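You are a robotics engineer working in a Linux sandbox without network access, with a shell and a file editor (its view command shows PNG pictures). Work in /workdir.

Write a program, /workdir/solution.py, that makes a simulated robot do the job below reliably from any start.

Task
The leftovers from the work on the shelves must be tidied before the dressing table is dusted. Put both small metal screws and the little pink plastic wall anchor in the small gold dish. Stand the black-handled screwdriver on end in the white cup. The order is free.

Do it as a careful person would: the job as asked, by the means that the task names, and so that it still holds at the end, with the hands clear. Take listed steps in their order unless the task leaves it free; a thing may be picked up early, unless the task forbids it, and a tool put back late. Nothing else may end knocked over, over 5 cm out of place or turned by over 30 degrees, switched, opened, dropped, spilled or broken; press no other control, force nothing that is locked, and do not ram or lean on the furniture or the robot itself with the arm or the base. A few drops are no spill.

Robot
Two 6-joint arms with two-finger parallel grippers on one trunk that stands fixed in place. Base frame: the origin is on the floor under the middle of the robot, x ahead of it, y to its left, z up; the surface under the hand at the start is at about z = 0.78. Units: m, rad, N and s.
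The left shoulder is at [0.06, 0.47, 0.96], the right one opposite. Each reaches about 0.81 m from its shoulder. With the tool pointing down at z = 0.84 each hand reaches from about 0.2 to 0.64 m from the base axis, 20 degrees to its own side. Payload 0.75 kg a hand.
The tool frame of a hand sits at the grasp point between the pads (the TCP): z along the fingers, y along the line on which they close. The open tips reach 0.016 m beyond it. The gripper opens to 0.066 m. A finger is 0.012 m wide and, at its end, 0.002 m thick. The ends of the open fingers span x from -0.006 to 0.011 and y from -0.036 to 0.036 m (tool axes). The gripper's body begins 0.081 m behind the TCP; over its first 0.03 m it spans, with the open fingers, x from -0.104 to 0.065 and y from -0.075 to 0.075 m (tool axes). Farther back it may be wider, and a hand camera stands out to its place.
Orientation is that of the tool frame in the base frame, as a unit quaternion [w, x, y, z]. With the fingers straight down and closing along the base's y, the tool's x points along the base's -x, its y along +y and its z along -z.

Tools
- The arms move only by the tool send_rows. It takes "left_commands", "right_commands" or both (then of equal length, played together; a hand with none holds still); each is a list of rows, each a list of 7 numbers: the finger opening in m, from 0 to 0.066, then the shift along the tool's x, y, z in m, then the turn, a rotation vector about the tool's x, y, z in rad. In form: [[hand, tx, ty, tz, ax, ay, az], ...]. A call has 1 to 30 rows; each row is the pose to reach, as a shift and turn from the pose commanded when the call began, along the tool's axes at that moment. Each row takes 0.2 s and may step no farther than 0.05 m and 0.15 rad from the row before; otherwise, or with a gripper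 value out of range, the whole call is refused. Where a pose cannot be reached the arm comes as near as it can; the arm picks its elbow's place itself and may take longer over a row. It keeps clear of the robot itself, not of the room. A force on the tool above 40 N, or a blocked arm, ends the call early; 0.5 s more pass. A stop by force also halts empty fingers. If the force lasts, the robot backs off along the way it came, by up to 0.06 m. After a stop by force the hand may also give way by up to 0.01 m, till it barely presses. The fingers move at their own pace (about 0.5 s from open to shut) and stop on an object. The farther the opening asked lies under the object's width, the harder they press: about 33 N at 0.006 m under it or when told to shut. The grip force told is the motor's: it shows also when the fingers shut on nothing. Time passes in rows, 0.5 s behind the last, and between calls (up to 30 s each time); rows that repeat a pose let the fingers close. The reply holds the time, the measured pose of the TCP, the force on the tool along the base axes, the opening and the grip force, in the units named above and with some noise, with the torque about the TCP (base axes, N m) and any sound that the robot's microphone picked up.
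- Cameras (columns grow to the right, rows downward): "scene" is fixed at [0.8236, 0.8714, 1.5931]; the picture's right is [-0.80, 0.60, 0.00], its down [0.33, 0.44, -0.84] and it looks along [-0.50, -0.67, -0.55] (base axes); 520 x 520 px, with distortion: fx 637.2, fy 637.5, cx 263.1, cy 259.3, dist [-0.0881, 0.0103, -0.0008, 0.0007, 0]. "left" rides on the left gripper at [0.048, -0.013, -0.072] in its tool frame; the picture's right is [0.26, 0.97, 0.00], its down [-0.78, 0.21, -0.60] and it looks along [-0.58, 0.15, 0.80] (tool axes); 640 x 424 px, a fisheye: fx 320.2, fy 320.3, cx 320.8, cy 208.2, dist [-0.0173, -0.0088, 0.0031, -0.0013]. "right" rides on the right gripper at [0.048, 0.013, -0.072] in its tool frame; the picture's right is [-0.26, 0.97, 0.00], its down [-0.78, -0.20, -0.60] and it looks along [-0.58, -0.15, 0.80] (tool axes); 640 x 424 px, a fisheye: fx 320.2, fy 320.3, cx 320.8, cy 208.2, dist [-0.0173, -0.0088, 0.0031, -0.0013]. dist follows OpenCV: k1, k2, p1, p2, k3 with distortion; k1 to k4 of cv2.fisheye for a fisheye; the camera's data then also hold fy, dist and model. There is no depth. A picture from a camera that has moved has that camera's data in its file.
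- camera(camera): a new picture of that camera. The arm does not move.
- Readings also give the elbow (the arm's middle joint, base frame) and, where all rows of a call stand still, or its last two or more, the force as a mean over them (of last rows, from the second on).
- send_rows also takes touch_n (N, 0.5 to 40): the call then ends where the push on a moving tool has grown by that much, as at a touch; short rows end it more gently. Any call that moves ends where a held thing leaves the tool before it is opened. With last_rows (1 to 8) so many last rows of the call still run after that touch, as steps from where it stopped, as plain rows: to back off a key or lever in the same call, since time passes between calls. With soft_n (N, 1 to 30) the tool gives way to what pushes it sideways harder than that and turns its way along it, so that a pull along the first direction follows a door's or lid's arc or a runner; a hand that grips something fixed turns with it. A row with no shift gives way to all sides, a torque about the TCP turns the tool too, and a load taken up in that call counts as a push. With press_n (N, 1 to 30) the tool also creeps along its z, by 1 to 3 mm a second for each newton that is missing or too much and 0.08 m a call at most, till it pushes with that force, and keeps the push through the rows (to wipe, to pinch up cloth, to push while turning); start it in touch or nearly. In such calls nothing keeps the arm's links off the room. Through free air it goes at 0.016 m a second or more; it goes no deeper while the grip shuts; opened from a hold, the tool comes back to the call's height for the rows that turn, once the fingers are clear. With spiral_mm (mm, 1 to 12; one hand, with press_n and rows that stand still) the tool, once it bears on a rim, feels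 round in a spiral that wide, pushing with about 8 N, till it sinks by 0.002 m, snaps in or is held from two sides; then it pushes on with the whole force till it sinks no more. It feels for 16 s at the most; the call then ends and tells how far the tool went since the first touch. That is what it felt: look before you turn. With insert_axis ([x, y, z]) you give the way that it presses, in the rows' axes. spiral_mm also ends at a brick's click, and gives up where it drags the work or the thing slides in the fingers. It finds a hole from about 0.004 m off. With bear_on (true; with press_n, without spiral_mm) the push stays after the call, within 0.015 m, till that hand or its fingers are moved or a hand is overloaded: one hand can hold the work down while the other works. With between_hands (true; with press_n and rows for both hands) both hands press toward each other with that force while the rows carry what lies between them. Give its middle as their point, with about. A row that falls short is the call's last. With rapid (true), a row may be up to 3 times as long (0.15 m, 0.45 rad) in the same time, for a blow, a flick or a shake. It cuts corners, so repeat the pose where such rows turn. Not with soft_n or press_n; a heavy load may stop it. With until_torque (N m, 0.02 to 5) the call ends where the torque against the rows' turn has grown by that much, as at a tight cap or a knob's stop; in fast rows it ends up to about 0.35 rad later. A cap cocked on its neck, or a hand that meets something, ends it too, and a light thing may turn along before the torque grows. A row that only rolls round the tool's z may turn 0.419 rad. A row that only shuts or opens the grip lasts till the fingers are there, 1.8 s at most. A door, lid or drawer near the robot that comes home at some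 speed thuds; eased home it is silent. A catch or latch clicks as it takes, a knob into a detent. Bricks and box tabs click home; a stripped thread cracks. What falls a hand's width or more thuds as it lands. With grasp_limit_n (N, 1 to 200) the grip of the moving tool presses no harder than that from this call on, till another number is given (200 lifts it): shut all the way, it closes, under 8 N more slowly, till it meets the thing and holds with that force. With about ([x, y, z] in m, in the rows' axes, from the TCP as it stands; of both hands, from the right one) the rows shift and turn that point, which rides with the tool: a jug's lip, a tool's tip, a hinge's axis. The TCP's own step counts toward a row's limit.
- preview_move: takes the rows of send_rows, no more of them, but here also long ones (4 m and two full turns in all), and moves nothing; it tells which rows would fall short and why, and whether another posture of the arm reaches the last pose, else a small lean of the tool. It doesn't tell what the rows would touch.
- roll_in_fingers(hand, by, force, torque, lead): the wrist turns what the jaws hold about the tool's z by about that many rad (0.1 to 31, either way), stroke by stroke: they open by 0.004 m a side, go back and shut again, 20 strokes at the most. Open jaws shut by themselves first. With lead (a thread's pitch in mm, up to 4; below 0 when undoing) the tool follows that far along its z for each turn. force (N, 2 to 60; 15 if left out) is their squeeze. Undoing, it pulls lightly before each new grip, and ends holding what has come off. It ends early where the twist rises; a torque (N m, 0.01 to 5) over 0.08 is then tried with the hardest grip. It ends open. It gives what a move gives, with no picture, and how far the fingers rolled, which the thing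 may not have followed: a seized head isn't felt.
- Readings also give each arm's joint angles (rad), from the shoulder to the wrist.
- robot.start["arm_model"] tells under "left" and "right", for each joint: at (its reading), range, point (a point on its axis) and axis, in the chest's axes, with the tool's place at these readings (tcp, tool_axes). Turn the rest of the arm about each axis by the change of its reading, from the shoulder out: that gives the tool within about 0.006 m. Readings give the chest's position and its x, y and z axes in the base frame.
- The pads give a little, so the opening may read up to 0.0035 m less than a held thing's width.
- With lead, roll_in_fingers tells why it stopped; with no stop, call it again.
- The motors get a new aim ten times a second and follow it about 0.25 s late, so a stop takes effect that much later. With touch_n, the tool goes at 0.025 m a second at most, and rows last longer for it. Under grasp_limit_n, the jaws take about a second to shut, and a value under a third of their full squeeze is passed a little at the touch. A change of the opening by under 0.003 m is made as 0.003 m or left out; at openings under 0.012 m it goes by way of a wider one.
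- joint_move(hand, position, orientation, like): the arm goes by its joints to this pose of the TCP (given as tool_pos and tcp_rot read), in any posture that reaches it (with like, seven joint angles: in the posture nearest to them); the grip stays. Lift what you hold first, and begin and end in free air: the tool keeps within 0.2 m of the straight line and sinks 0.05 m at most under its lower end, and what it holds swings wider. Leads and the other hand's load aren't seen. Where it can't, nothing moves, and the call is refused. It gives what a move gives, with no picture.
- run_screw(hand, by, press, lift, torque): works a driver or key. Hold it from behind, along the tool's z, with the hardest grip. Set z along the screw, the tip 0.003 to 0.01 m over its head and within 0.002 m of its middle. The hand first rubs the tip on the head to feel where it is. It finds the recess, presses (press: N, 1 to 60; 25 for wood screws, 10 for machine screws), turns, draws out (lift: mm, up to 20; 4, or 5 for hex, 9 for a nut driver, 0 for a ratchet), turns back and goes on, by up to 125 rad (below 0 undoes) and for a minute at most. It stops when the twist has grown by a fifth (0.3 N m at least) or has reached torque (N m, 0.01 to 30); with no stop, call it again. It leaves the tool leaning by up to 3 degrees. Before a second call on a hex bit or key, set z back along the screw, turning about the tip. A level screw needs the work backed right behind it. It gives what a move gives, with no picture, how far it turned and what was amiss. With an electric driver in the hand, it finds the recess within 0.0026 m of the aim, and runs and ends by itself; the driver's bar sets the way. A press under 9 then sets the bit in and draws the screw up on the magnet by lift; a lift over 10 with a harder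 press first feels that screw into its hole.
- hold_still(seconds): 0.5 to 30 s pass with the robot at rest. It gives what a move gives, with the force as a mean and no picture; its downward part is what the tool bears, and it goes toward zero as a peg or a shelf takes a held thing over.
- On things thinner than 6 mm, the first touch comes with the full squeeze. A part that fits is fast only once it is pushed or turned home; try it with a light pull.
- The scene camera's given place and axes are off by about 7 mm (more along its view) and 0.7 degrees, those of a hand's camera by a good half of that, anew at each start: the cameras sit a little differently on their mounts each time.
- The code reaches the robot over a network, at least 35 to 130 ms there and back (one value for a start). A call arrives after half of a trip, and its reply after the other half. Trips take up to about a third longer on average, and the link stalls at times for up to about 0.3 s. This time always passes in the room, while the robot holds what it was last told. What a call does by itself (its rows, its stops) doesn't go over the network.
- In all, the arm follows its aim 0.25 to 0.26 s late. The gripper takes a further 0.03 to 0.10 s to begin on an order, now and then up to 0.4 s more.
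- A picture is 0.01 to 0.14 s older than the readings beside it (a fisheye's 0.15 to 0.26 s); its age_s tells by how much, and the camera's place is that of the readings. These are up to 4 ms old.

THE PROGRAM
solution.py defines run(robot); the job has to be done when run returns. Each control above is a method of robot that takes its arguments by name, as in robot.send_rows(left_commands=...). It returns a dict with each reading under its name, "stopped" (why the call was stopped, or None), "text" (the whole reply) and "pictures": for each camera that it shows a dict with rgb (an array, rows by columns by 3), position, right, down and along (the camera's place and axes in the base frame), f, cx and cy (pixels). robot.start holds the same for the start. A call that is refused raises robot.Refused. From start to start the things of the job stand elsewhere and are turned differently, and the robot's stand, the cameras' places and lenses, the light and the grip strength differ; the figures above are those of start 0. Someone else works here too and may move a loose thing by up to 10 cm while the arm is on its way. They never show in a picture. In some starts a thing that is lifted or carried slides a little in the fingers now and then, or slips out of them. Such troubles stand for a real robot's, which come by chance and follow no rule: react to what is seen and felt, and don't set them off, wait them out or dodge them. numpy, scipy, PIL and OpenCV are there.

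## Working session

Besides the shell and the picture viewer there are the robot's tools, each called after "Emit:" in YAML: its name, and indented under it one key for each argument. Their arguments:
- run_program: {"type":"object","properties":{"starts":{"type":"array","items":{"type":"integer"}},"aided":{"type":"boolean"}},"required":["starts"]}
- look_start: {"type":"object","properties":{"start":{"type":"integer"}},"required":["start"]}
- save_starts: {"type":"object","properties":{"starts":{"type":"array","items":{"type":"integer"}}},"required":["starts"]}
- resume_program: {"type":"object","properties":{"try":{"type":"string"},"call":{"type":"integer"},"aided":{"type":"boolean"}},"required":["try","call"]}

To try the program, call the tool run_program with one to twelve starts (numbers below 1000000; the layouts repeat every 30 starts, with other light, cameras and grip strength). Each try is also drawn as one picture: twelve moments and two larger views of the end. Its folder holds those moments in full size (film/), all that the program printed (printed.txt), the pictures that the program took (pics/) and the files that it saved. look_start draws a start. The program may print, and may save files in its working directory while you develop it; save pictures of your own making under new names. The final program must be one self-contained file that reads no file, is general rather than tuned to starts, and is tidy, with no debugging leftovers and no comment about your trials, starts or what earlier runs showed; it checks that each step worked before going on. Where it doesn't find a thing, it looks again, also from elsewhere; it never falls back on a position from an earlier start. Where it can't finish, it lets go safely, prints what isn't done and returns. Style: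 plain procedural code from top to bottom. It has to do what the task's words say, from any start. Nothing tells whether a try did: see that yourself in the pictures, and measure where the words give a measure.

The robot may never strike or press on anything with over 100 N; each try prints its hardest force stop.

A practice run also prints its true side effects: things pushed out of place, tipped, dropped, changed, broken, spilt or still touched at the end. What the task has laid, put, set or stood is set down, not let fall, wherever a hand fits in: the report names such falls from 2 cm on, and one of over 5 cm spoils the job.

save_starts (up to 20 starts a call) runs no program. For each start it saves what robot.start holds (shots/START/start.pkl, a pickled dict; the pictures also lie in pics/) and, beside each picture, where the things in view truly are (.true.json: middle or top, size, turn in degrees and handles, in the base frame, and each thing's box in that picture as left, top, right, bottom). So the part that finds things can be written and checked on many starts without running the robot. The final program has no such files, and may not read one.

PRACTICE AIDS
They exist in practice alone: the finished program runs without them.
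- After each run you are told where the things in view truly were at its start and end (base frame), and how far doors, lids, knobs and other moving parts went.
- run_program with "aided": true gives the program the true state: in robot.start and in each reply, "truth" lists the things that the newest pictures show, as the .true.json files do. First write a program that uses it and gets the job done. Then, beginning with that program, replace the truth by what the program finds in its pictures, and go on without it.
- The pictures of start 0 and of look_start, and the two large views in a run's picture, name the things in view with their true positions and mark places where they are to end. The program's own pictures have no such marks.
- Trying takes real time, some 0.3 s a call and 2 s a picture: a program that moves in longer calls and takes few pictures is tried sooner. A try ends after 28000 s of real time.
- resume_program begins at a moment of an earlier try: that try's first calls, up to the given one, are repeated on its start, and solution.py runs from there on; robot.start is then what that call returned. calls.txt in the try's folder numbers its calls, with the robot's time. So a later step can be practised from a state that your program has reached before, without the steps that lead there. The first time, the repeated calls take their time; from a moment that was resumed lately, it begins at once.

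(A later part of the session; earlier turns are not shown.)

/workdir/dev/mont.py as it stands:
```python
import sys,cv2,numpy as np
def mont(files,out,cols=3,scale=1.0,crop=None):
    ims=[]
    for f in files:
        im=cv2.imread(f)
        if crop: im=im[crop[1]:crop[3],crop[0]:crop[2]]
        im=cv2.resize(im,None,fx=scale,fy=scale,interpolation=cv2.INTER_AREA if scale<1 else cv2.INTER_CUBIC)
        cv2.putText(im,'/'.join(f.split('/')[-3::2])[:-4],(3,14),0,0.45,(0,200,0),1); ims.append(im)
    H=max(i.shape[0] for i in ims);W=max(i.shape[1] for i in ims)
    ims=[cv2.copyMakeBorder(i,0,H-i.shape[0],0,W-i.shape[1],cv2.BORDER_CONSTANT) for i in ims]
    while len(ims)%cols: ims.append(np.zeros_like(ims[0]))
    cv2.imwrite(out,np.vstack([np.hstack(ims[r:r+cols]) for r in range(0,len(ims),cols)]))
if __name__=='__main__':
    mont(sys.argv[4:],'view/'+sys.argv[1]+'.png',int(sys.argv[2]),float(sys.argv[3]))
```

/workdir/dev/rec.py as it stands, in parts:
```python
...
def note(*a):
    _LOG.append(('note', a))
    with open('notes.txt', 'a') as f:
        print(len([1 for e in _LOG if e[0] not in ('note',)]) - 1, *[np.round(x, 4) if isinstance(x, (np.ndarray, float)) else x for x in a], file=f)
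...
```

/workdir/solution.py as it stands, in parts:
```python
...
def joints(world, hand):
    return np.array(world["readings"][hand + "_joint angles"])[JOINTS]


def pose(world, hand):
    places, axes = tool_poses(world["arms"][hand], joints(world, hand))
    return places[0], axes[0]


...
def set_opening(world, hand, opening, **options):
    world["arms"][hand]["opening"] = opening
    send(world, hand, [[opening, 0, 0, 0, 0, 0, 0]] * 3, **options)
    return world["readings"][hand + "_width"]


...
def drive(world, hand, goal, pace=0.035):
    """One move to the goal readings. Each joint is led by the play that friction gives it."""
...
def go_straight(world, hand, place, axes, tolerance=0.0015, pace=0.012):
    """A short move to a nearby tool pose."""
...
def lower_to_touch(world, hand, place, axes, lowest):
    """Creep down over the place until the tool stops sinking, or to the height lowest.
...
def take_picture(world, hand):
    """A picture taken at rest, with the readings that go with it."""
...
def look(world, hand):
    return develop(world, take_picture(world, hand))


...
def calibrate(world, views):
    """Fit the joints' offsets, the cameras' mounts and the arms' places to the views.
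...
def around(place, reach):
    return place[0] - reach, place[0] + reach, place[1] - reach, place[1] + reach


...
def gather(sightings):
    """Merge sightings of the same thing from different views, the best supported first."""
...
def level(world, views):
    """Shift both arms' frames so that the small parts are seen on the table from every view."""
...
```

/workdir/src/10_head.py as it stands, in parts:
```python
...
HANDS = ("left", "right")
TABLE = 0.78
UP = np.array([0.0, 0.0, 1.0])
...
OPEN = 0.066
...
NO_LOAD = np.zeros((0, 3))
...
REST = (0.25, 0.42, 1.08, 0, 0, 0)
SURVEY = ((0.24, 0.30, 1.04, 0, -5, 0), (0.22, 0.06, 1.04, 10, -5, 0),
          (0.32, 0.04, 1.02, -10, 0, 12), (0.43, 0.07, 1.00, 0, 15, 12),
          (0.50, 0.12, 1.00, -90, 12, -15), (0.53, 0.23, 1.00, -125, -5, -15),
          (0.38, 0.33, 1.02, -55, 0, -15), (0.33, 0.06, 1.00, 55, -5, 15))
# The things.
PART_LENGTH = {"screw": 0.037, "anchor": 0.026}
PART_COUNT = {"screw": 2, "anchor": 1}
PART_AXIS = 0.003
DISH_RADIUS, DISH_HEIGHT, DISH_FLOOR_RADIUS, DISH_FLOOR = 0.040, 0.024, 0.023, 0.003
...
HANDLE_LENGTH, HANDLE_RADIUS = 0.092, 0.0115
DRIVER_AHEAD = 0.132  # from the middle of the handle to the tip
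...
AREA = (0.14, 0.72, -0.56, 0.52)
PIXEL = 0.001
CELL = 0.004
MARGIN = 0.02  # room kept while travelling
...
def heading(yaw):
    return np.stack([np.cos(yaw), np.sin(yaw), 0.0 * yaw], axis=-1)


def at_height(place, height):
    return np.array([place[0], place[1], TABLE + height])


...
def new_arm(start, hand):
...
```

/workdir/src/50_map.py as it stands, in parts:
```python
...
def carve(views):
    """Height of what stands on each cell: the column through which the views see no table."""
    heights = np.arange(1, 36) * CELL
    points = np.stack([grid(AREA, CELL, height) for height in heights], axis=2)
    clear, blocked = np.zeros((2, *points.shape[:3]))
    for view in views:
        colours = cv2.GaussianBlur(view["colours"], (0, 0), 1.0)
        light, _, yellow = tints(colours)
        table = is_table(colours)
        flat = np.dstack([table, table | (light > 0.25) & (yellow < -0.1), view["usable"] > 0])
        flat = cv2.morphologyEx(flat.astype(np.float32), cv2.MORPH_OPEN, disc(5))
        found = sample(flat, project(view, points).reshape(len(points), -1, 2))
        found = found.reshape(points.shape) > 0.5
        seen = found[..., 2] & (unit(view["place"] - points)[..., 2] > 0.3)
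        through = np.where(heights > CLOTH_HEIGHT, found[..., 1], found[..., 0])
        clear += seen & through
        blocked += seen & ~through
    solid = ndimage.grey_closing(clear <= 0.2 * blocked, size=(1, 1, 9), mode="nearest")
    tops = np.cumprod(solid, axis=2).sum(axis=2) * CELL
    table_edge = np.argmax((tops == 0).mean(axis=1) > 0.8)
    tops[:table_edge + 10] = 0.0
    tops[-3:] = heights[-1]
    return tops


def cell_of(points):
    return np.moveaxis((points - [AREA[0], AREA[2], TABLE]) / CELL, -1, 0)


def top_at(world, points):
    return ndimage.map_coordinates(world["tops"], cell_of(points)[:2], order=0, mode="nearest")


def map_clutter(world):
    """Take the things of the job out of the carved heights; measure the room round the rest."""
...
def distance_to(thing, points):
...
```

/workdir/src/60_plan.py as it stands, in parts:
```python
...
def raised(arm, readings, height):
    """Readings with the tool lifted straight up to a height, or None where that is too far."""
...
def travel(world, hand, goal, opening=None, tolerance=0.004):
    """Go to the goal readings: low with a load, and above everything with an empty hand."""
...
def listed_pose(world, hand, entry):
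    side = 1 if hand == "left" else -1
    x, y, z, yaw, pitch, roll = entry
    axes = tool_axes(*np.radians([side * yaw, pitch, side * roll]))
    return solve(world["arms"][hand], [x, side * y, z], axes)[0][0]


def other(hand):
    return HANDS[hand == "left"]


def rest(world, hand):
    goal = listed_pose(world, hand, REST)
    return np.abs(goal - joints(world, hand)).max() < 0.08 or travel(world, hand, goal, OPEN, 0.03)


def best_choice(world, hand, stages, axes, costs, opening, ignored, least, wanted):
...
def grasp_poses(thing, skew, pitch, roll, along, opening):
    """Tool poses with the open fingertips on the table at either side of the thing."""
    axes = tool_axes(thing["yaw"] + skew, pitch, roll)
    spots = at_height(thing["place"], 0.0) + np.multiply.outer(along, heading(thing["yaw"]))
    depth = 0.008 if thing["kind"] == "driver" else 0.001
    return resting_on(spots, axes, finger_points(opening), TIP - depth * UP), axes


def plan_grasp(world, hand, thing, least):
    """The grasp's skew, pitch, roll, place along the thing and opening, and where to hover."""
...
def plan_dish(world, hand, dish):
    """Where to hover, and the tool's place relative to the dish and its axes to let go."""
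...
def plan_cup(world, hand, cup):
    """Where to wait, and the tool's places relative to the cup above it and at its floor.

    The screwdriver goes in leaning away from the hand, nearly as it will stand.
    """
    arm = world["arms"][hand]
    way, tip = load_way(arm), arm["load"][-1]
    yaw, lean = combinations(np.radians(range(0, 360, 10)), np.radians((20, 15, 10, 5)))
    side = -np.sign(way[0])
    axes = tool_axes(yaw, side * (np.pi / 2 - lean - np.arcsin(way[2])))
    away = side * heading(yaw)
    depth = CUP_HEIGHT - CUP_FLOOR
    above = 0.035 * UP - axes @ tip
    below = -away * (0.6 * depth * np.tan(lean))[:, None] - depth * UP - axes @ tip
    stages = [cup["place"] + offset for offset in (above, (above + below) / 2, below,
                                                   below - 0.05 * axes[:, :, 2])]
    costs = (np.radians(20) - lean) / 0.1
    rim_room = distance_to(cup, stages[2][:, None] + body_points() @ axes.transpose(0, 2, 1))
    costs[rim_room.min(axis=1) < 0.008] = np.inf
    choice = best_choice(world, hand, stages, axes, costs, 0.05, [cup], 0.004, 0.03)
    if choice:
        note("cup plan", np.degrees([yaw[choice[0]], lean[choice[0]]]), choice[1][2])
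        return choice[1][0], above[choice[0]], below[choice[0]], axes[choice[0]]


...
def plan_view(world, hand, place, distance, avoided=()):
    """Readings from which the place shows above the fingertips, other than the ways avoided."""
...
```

View /workdir/view/m.png

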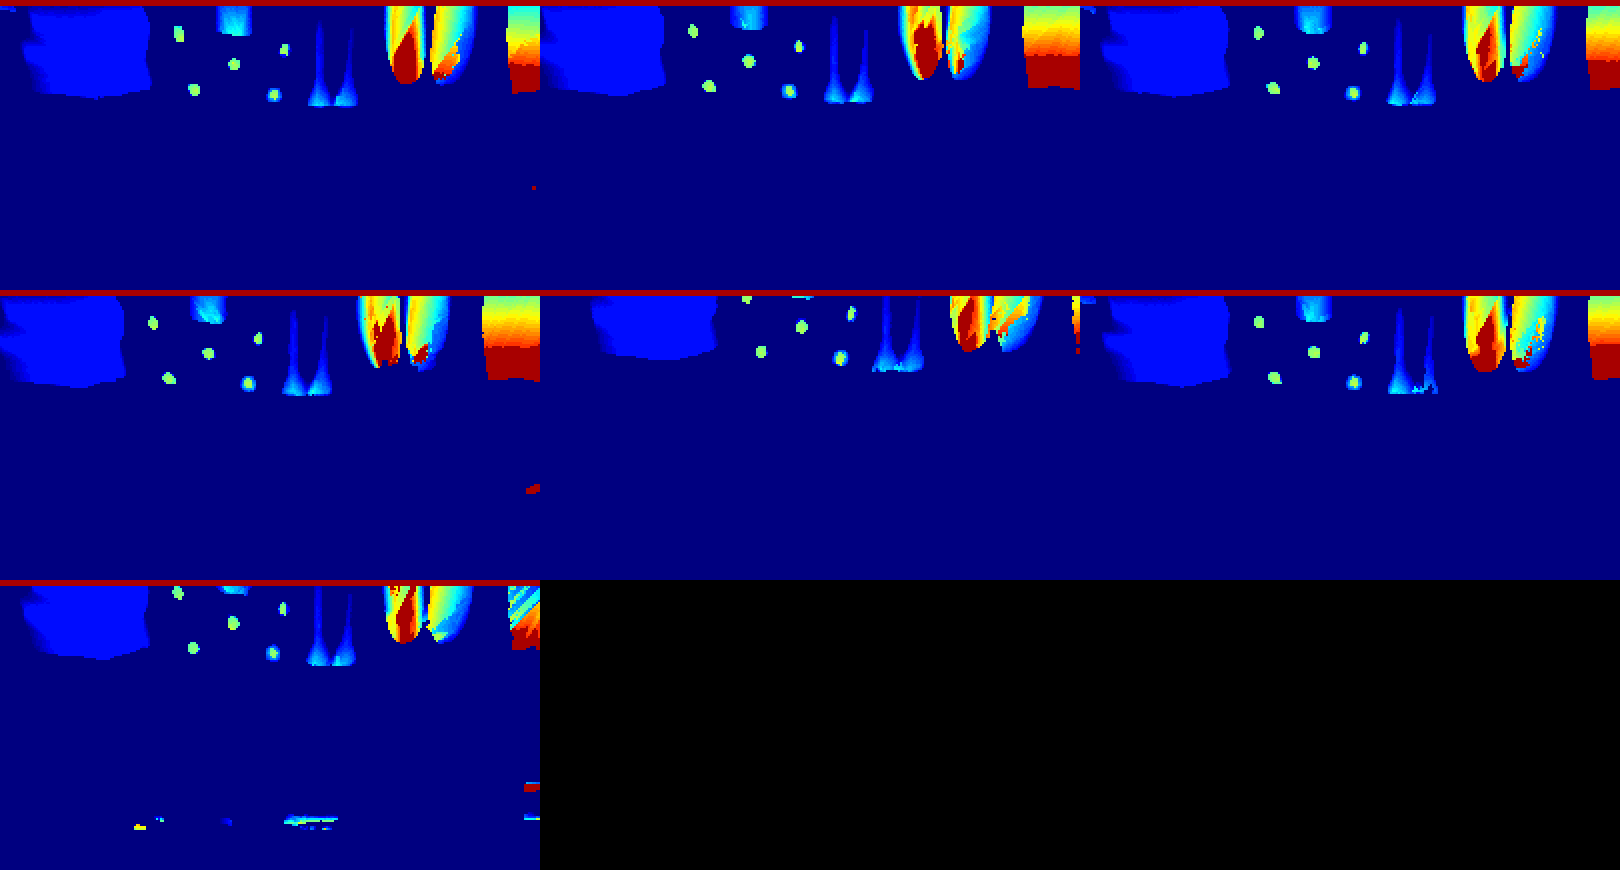

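```bash
cd /workdir && python - <<'E'
s=open('src/60_plan.py').read()
s=s.replace("    side = -np.sign(way[0])\n","    side = np.sign(way[0])\n")
open('src/60_plan.py','w').write(s)
s=open('src/50_map.py').read()
s=s.replace('''    table_edge = np.argmax((tops == 0).mean(axis=1) > 0.8)
    tops[:table_edge + 10] = 0.0
''','''    tops[points[:, 0, 0, 0] < EDGE_STRIP] = 0.0
''')
open('src/50_map.py','w').write(s)
s=open('src/10_head.py').read()
s=s.replace('''PIXEL = 0.001
''','''EDGE_STRIP = 0.27  # up to this x, what is not table in a picture is taken for its front edge
PIXEL = 0.001
''')
s=s.replace('''PART_COUNT = {"screw": 2, "anchor": 1}
''','')
s=s.replace('''PART_LENGTH = {''','''COUNT = {"dish": 1, "cup": 1, "driver": 1, "screw": 2, "anchor": 1}
GOAL = {"screw": "dish", "anchor": "dish", "driver": "cup"}
PART_LENGTH = {''')
open('src/10_head.py','w').write(s)
E
cat > src/70_job.py <<'E'


# ---------------------------------------------------------------- keeping track of the things

def known(world, kind):
    return [thing for thing in world["things"] if thing["kind"] == kind]


def forget(world, thing):
    world["things"] = [one for one in world["things"] if one is not thing]


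def see_all(view, area=AREA):
    return [one for see in (see_dish, see_cup, see_driver, see_parts) for one in see(view, area)]


def plausible(world, found, things):
    """Whether a thing can be where it seems: within reach, and not on clutter or other things."""
    place = found["place"]
    if min(np.linalg.norm((place - arm["points"][0])[:2]) for arm in world["arms"].values()) > 0.76:
        return False
    if "room" in world:
        size = {"dish": 0.025, "cup": 0.025}.get(found["kind"], 0.0)
        foot = at_height(place, 0.004)
        if ndimage.map_coordinates(world["room"], cell_of(foot[None]), order=1)[0] < size:
            return False
    elif found["kind"] == "driver":
        tops = top_at(world, place + np.outer(np.linspace(-0.03, 0.02, 9), heading(found["yaw"])))
        if place[0] > EDGE_STRIP + 0.03 and np.mean((tops > 0.01) & (tops < 0.045)) < 0.7:
            return False
    return all(distance_to(one, at_height(place, 0.006)) > 0.002 for one in things
               if one["kind"] not in PART_LENGTH and one["kind"] != found["kind"])


def take_stock(world, views):
    """Replace what is known of the things by what these views show."""
    for view in views:
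        if "sightings" not in view:
            view["sightings"] = see_all(view)
    found = gather([one for view in views for one in view["sightings"]])
    things = []
    for kind, count in COUNT.items():
        things += [one for one in found if one["kind"] == kind and len(one["sightings"]) > 1
                   and plausible(world, one, things)][:count]
    world["things"] = things
    note("stock", [(t["kind"], len(t["sightings"]), np.round(t["place"][:2], 3).tolist()) for t in things])


def follow(world, view, target):
    """Bring the target's place up to date from one view, and that of anything that has moved.

    Returns how far the target is from where it was thought to be, or None if it is not seen.
    """
    moved = None
    found = see_all(view, around(target["place"], 0.2))
    pairs = [(np.linalg.norm(one["place"] - thing["place"]), index, number)
             for index, thing in enumerate(world["things"]) for number, one in enumerate(found)
             if one["kind"] == thing["kind"] and plausible(world, one, world["things"])]
    while pairs:
        distance, index, number = min(pairs)
        pairs = [pair for pair in pairs if pair[1] != index and pair[2] != number]
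        thing, one = world["things"][index], found[number]
        if thing is target:
            moved = distance + 0.02 * abs(np.sin(one["yaw"] - thing["yaw"]))
        if thing is target or distance > 0.015:
            note("follow", thing["kind"], thing is target, one["place"], (one["place"] + view["slack"] - thing["place"]) * 1000, np.degrees(one["yaw"] - thing["yaw"]))
            reverse = thing["kind"] in PART_LENGTH and np.cos(one["yaw"] - thing["yaw"]) < 0
            thing["place"] = one["place"] + view["slack"] * [1, 1, 0]
            thing["yaw"] = one["yaw"] + np.pi * reverse
    if moved is None:
        note("not seen", target["kind"], [(one["kind"], one["place"].round(3)) for one in found])
    return moved


def look_for(world, hand, thing, distance=0.24):
    """Look at a thing from above, from up to three sides. Returns as follow does."""
    views = []
    for _ in range(3):
        goal = plan_view(world, hand, thing["place"], distance, views)
        opening = None if len(world["arms"][hand]["load"]) else OPEN
        if goal is None or not travel(world, hand, goal, opening, 0.02):
            return None
        views.append(look(world, hand))
        moved = follow(world, views[-1], thing)
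        if moved is not None:
            return moved
        distance += 0.04


def survey(world):
    """Pictures of the whole table, taken by one hand after the other."""
    views = []
    for hand in HANDS:
        rest(world, other(hand))
        for entry in SURVEY:
            goal = listed_pose(world, hand, entry)
            if travel(world, hand, goal, OPEN, 0.03) if "room" in world else drive(world, hand, goal):
                views.append(take_picture(world, hand))
    return views


# ---------------------------------------------------------------- picking and setting down

def holding(world, hand):
    return world["readings"][hand + "_width"] > world["arms"][hand]["least_width"]


def lift(world, hand, rise):
    arm, now = world["arms"][hand], joints(world, hand)
    goal = raised(arm, now, pose(world, hand)[0][2] - TABLE + rise)
    return goal is not None and drive(world, hand, goal, 0.015)


def let_go(world, hand, extra):
    """Open the fingers by a little more than the load is wide."""
    arm = world["arms"][hand]
    arm["load"] = NO_LOAD
    set_opening(world, hand, min(world["readings"][hand + "_width"] + extra, OPEN))


def hover_over(world, hand, thing, least):
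    """Come just short of a grasp with the thing in sight. Returns the grasp, or None."""
    confirmed = False
    for _ in range(5):
        plan = plan_grasp(world, hand, thing, least)
        if plan is None or not travel(world, hand, plan[1], plan[0][-1]):
            return None
        moved = follow(world, look(world, hand), thing)
        if moved is None and not confirmed:
            moved = look_for(world, hand, thing)
            if moved is None:
                forget(world, thing)
                return None
            confirmed = True
        elif moved is None or moved < 0.007:
            return plan[0]


def pick(world, hand, thing, least):
    """Take the thing off the table. Returns whether the hand holds it."""
    arm = world["arms"][hand]
    grasp = hover_over(world, hand, thing, least)
    if grasp is None:
        return False
    place, axes = grasp_poses(thing, *grasp)
    if not (go_straight(world, hand, place - 0.025 * axes[:, 2], axes, 0.002)
            and go_straight(world, hand, place + 0.007 * UP, axes, 0.0015)
            and lower_to_touch(world, hand, place, axes, place[2] - 0.012)):
        lift(world, hand, 0.05)
        return False
    here, axes = pose(world, hand)
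    note("at grasp", (here - place) * 1000)
    set_opening(world, hand, 0.0)
    note("closed", world["readings"][hand + "_width"], world["readings"][hand + "_grasp_force"])
    if thing["kind"] == "driver":
        arm["least_width"], span = 0.014, np.linspace(-HANDLE_LENGTH / 2, DRIVER_AHEAD, 16)
    else:
        arm["least_width"], span = 0.0008, np.linspace(-0.5, 0.5, 4) * PART_LENGTH[thing["kind"]]
    line = thing["place"] + np.outer(span, heading(thing["yaw"])) + UP * (here[2] - place[2])
    arm["load"] = (line - here) @ axes * [1, 0, 1]
    if holding(world, hand):
        forget(world, thing)
        arm["shift"] = arm["shift"] - UP * np.clip(here[2] - place[2], -0.005, 0.005)
        lift(world, hand, 0.03)
    note("lifted", world["readings"][hand + "_width"], world["readings"][hand + "_grasp_force"])
    if holding(world, hand):
        return True
    let_go(world, hand, grasp[-1])
    lift(world, hand, 0.05)
    return False


def put_in_dish(world, hand, dish):
    """Set the held part down in the dish. Returns whether it was let go there."""
    arm = world["arms"][hand]
    dish.setdefault("contents", [])
    confirmed = False
    for _ in range(5):
        plan = plan_dish(world, hand, dish)
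        if plan is None or not travel(world, hand, plan[0]) or not holding(world, hand):
            return False
        moved = follow(world, look(world, hand), dish)
        if moved is None and not confirmed:
            confirmed = look_for(world, hand, dish) is not None
            if not confirmed:
                return False
        elif moved is None or moved < 0.012:
            break
    else:
        return False
    _, offset, axes = plan
    place = dish["place"] + offset
    if not go_straight(world, hand, place + 0.008 * UP, axes, 0.002):
        return False
    lower_to_touch(world, hand, place, axes, place[2])
    if not holding(world, hand):
        return False
    dish["contents"].append((offset + arm["load"][[0, -1]] @ axes.T) * [1, 1, 0])
    let_go(world, hand, 0.009)
    lift(world, hand, 0.05)
    follow(world, look(world, hand), dish)
    return True


def stand_in_cup(world, hand, cup):
    """Lower the held screwdriver, tip first, to the cup's floor. Returns whether it was let go."""
    watcher = other(hand)
    for _ in range(4):
        plan = plan_cup(world, hand, cup)
        if plan is None or not travel(world, hand, plan[0]) or not holding(world, hand):
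            return False
        follow(world, look(world, hand), cup)
        break
    _, above, below, axes = plan
    place = cup["place"] + below
    if not (go_straight(world, hand, cup["place"] + (above + below) / 2, axes, 0.003)
            and go_straight(world, hand, place + 0.012 * UP, axes, 0.003)
            and lower_to_touch(world, hand, place, axes, place[2] - 0.02)):
        lift(world, hand, 0.12)
        return False
    note("in cup", (pose(world, hand)[0] - place) * 1000)
    let_go(world, hand, 0.025)
    cup["holds_driver"] = True
    go_straight(world, hand, place - 0.05 * axes[:, 2], axes, 0.01)
    return True


def nearer_hand(world, thing):
    return min(HANDS, key=lambda hand: np.linalg.norm(thing["place"] - world["arms"][hand]["points"][0]))


def run(robot):
    world = {"robot": robot, "readings": robot.start, "things": [],
             "arms": {hand: new_arm(robot.start, hand) for hand in HANDS}}
    views = survey(world)
    note("miss", calibrate(world, views))
    level(world, views)
    world["tops"] = carve(views)
    take_stock(world, views)
    map_clutter(world)
    for thing in sorted(world["things"], key=lambda thing: thing["kind"] == "driver"):
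        if thing["kind"] in GOAL:
            goal = known(world, GOAL[thing["kind"]])[0]
            hand = nearer_hand(world, goal)
            rest(world, other(hand))
            note("====", thing["kind"], hand)
            if pick(world, hand, thing, 0.002):
                done = (stand_in_cup if thing["kind"] == "driver" else put_in_dish)(world, hand, goal)
                note("done", done)
                if not done:
                    return
    look_for(world, "right", known(world, "cup")[0])
    rest(world, "right")
E
python - <<'E'
s=open('/workdir/src/60_plan.py').read()
s=s.replace('''    goal = listed_pose(world, hand, REST)
    return np.abs''','''    goal = listed_pose(world, hand, REST)
    if "room" not in world:
        return drive(world, hand, goal)
    return np.abs''')
open('/workdir/src/60_plan.py','w').write(s)
E
cat > dev/build.sh <<'E'
cd /workdir; cat src/*.py dev/rec.py > solution.py; python -m py_compile solution.py; rm -rf __pycache__
E
sh dev/build.sh; python dev/off6.py 006_start14 007_start30 007_start35 | grep -A2 driver
```

```text
   # grasp right driver [0.0, -5.0, 0.0] -0.004
   # choice right 57 0.2471 0.0515
   # cup plan [110.0, 20.0] [0.9729, 0.689, 1.5617, -0.865, 1.8639, -0.7008]
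--
   # grasp right driver [0.0, 5.0, 5.0] -0.012
   # choice right 57 0.2173 0.0748
   # cup plan [320.0, 20.0] [0.6004, 0.6542, 1.4685, 1.0833, 1.5897, 0.9398]
--
   # grasp right driver [0.0, 30.0, 0.0] -0.012
   # choice right 87 0.1802 0.0295
   # cup plan [320.0, 20.0] [0.2839, 0.4699, 1.5162, 0.5881, 1.5895, 0.8977]
```

Emit:
run_program:
  starts: [39]

```text
start 39: the program ran to its end; ended at 282 s after 211 calls; force stops 0; side effects: none; picture: runs/008_start39/film.png
truly, at the start (base frame, m): wood screw middle [0.377, 0.156, 0.784], turned -104.0 degrees; gilt dish middle [0.401, 0.272, 0.792], turned 114.0 degrees; wood screw middle [0.425, 0.184, 0.784], turned 107.0 degrees; wall anchor middle [0.319, -0.072, 0.783], turned -131.0 degrees; screwdriver middle [0.425, -0.155, 0.79], turned 89.0 degrees; brush cup middle [0.287, -0.29, 0.833], turned 55.0 degrees; polish cap middle [0.53, -0.08, 0.821], turned 90.0 degrees; nail polish middle [0.53, -0.08, 0.805], turned 90.0 degrees; makeup brush middle [0.59, -0.17, 0.796], turned -180.0 degrees; makeup brush middle [0.59, -0.23, 0.796], turned 176.0 degrees; lipstick cap middle [0.54, 0.08, 0.83], turned 90.0 degrees; polish cap middle [0.62, -0.1, 0.821], turned 110.0 degrees; lipstick cap middle [0.59, 0.0, 0.83], turned 90.0 degrees; lipstick middle [0.54, 0.08, 0.814], turned 90.0 degrees; nail polish middle [0.62, -0.1, 0.805], turned 110.0 degrees; lipstick middle [0.59, 0.0, 0.814], turned 90.0 degrees
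truly, at the end (base frame, m): wood screw middle [0.41, 0.268, 0.788], turned -105.0 degrees; gilt dish middle [0.401, 0.272, 0.792], turned 114.0 degrees; wood screw middle [0.388, 0.277, 0.787], turned 77.0 degrees; wall anchor middle [0.41, 0.27, 0.792], turned -106.0 degrees; screwdriver middle [0.287, -0.292, 0.861], turned 91.0 degrees; brush cup middle [0.287, -0.282, 0.833], turned 54.0 degrees
truly, parts that move: middle table drawer slides from 0 (shut) to 330 (open) mm: 0 at the start, 0 to 0 on the way, 0 at the end; soap pump slides from 0 (shut) to 13 (open) mm: -0 at the start, -0 to -0 on the way, -0 at the end
```

```bash
cd /workdir; cut -c1-260 runs/008_start39/notes.txt | grep -v -e ' route ' -e ' choice '; python dev/mont.py m 4 0.7 $(ls runs/008_start39/pics/*.png | grep -v /000_ | tail -n +17)
```

```text
50 miss 1.3168
50 stock [('dish', 8, [0.399, 0.274]), ('cup', 2, [0.291, -0.287]), ('driver', 3, [0.426, -0.196]), ('screw', 5, [0.377, 0.161]), ('screw', 4, [0.425, 0.186]), ('anchor', 7, [0.321, -0.069])]
51 settled right 1 3.8093
51 ==== screw left
51 grasp left screw [0. 0. 0.] 0.0
53 settled left 2 2.9931
55 settled left 2 2.2046
57 follow screw True [0.3762 0.1579 0.783 ] [-1.4576 -2.1931 -0.8005] -0.1169
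58 settled left 1 1.4701
59 settled left 1 1.3014
65 touch [-1.8058e+00 -8.8540e-01 -2.2210e+00 -8.8780e-01 -4.6960e-01 -4.0000e-04] [ 7.1  5.9  5.8  5.2 10.4 13.7 15.9]
66 at grasp [-3.000e-04  6.682e-01  7.729e-01]
67 closed 0.0026 33.0
68 lifted 0.0026 33.7
68 dish plan [255.   0.] 0.011
71 settled left 2 1.5684
73 follow dish True [0.4    0.2731 0.804 ] [ 1.151  -0.2502 -0.0761] 0.0
75 settled left 2 1.9637
83 follow dish True [0.3996 0.2732 0.804 ] [-0.3238  0.2082  0.1394] 0.0
83 done True
83 ==== screw left
83 grasp left screw [0. 0. 0.] 0.0
85 settled left 1 2.7333
86 settled left 1 1.6548
88 follow screw True [0.4249 0.1847 0.783 ] [-0.4462  0.0181 -0.215 ] -1.3788
89 settled left 1 1.3481
91 settled left 2 1.3987
96 touch [-3.2745e+00 -1.5857e+00 -7.3610e-01 -7.0000e-04  0.0000e+00] [ 5.5  3.3  3.6 11.  12.8 14.7]
97 at grasp [0.2007 0.2776 0.1409]
98 closed 0.0026 33.3
99 lifted 0.0026 33.4
99 dish plan [255.   0.] -0.011
102 settled left 2 2.6894
104 follow dish True [0.3987 0.2735 0.804 ] [-1.0464  0.4231 -0.0967] 0.0
106 settled left 2 0.8263
114 follow dish True [0.3991 0.2733 0.804 ] [ 0.1601  0.0153 -0.372 ] 0.0
114 done True
114 ==== anchor left
114 grasp left anchor [180.   8.   0.] 0.0
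117 settled left 2 1.8608
118 settled left 1 1.7675
120 follow anchor True [ 0.3182 -0.073   0.783 ] [-2.8832 -2.3552 -0.5599] 0.3985
126 settled left 6 1.0767
129 settled left 3 1.4653
132 touch [-2.8251 -1.0953  0.5924] [-5.2 -1.7  3.9  3.9]
133 at grasp [-0.5396 -0.8912  2.8804]
134 closed 0.0058 32.6
135 lifted 0.0058 33.4
135 dish plan [255.   6.] 0.011
138 settled left 2 2.2704
140 follow dish True [0.3983 0.2744 0.804 ] [-0.0452  0.544   0.2101] 0.0
141 settled left 1 1.3786
150 follow dish True [0.3982 0.2744 0.804 ] [-0.6699  0.1872 -0.457 ] 0.0
150 done True
152 settled left 1 2.3054
152 ==== driver right
152 grasp right driver [ 0. 30.  0.] -0.012
154 settled right 2 2.0281
155 settled right 1 1.7749
157 not seen driver []
159 settled right 1 1.6607
161 follow driver True [ 0.4263 -0.1946  0.7915] [ 0.4024  1.2551 -0.0212] -0.7828
161 grasp right driver [ 0. 30.  0.] -0.012
162 settled right 1 3.0707
163 settled right 1 1.6916
165 follow driver True [ 0.4267 -0.1923  0.7915] [-0.5036  2.9881 -0.2004] -0.5167
166 settled right 1 1.6152
168 settled right 2 0.9353
173 touch [-0.4345 -3.6495 -0.676  -0.4396  0.4315] [-7.9  5.3  5.2  4.4  3.3  7.4]
174 at grasp [0.4742 1.9902 2.1178]
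175 closed 0.0227 33.2
176 lifted 0.0227 33.3
176 cup plan [90. 20.] [ 0.8959  0.1985  1.9559 -0.4385  1.5836 -0.5716]
178 settled right 1 3.6879
180 not seen cup []
181 settled right 1 0.9144
182 settled right 1 1.3619
203 touch [-2.445  -0.6992 -1.6387 -2.9609 -0.3716 -1.6207 -2.6392 -1.6722 -0.5203
 -0.5373 -0.2508 -3.5126  0.     -2.885  -0.2723 -0.6156 -0.2891 -3.0216
  0.218  -0.2996 -0.1825] [ 4.2 -1.2  5.6  5.1  6.1  4.5  5.4  5.3  4.1  7.9 10.9 15.9  8.3 12.4
 10.  12.9 16.5 19.8 16.7 21.1 19.  24.2]
204 in cup [ -0.4274   1.029  -13.9716]
206 settled right 1 6.5674
206 done True
208 settled right 1 1.8798
210 follow cup True [ 0.2899 -0.2778  0.885 ] [-1.3223  9.1203 -0.5998] 0.0
211 settled right 1 3.1739
211 cpu 17.409
```

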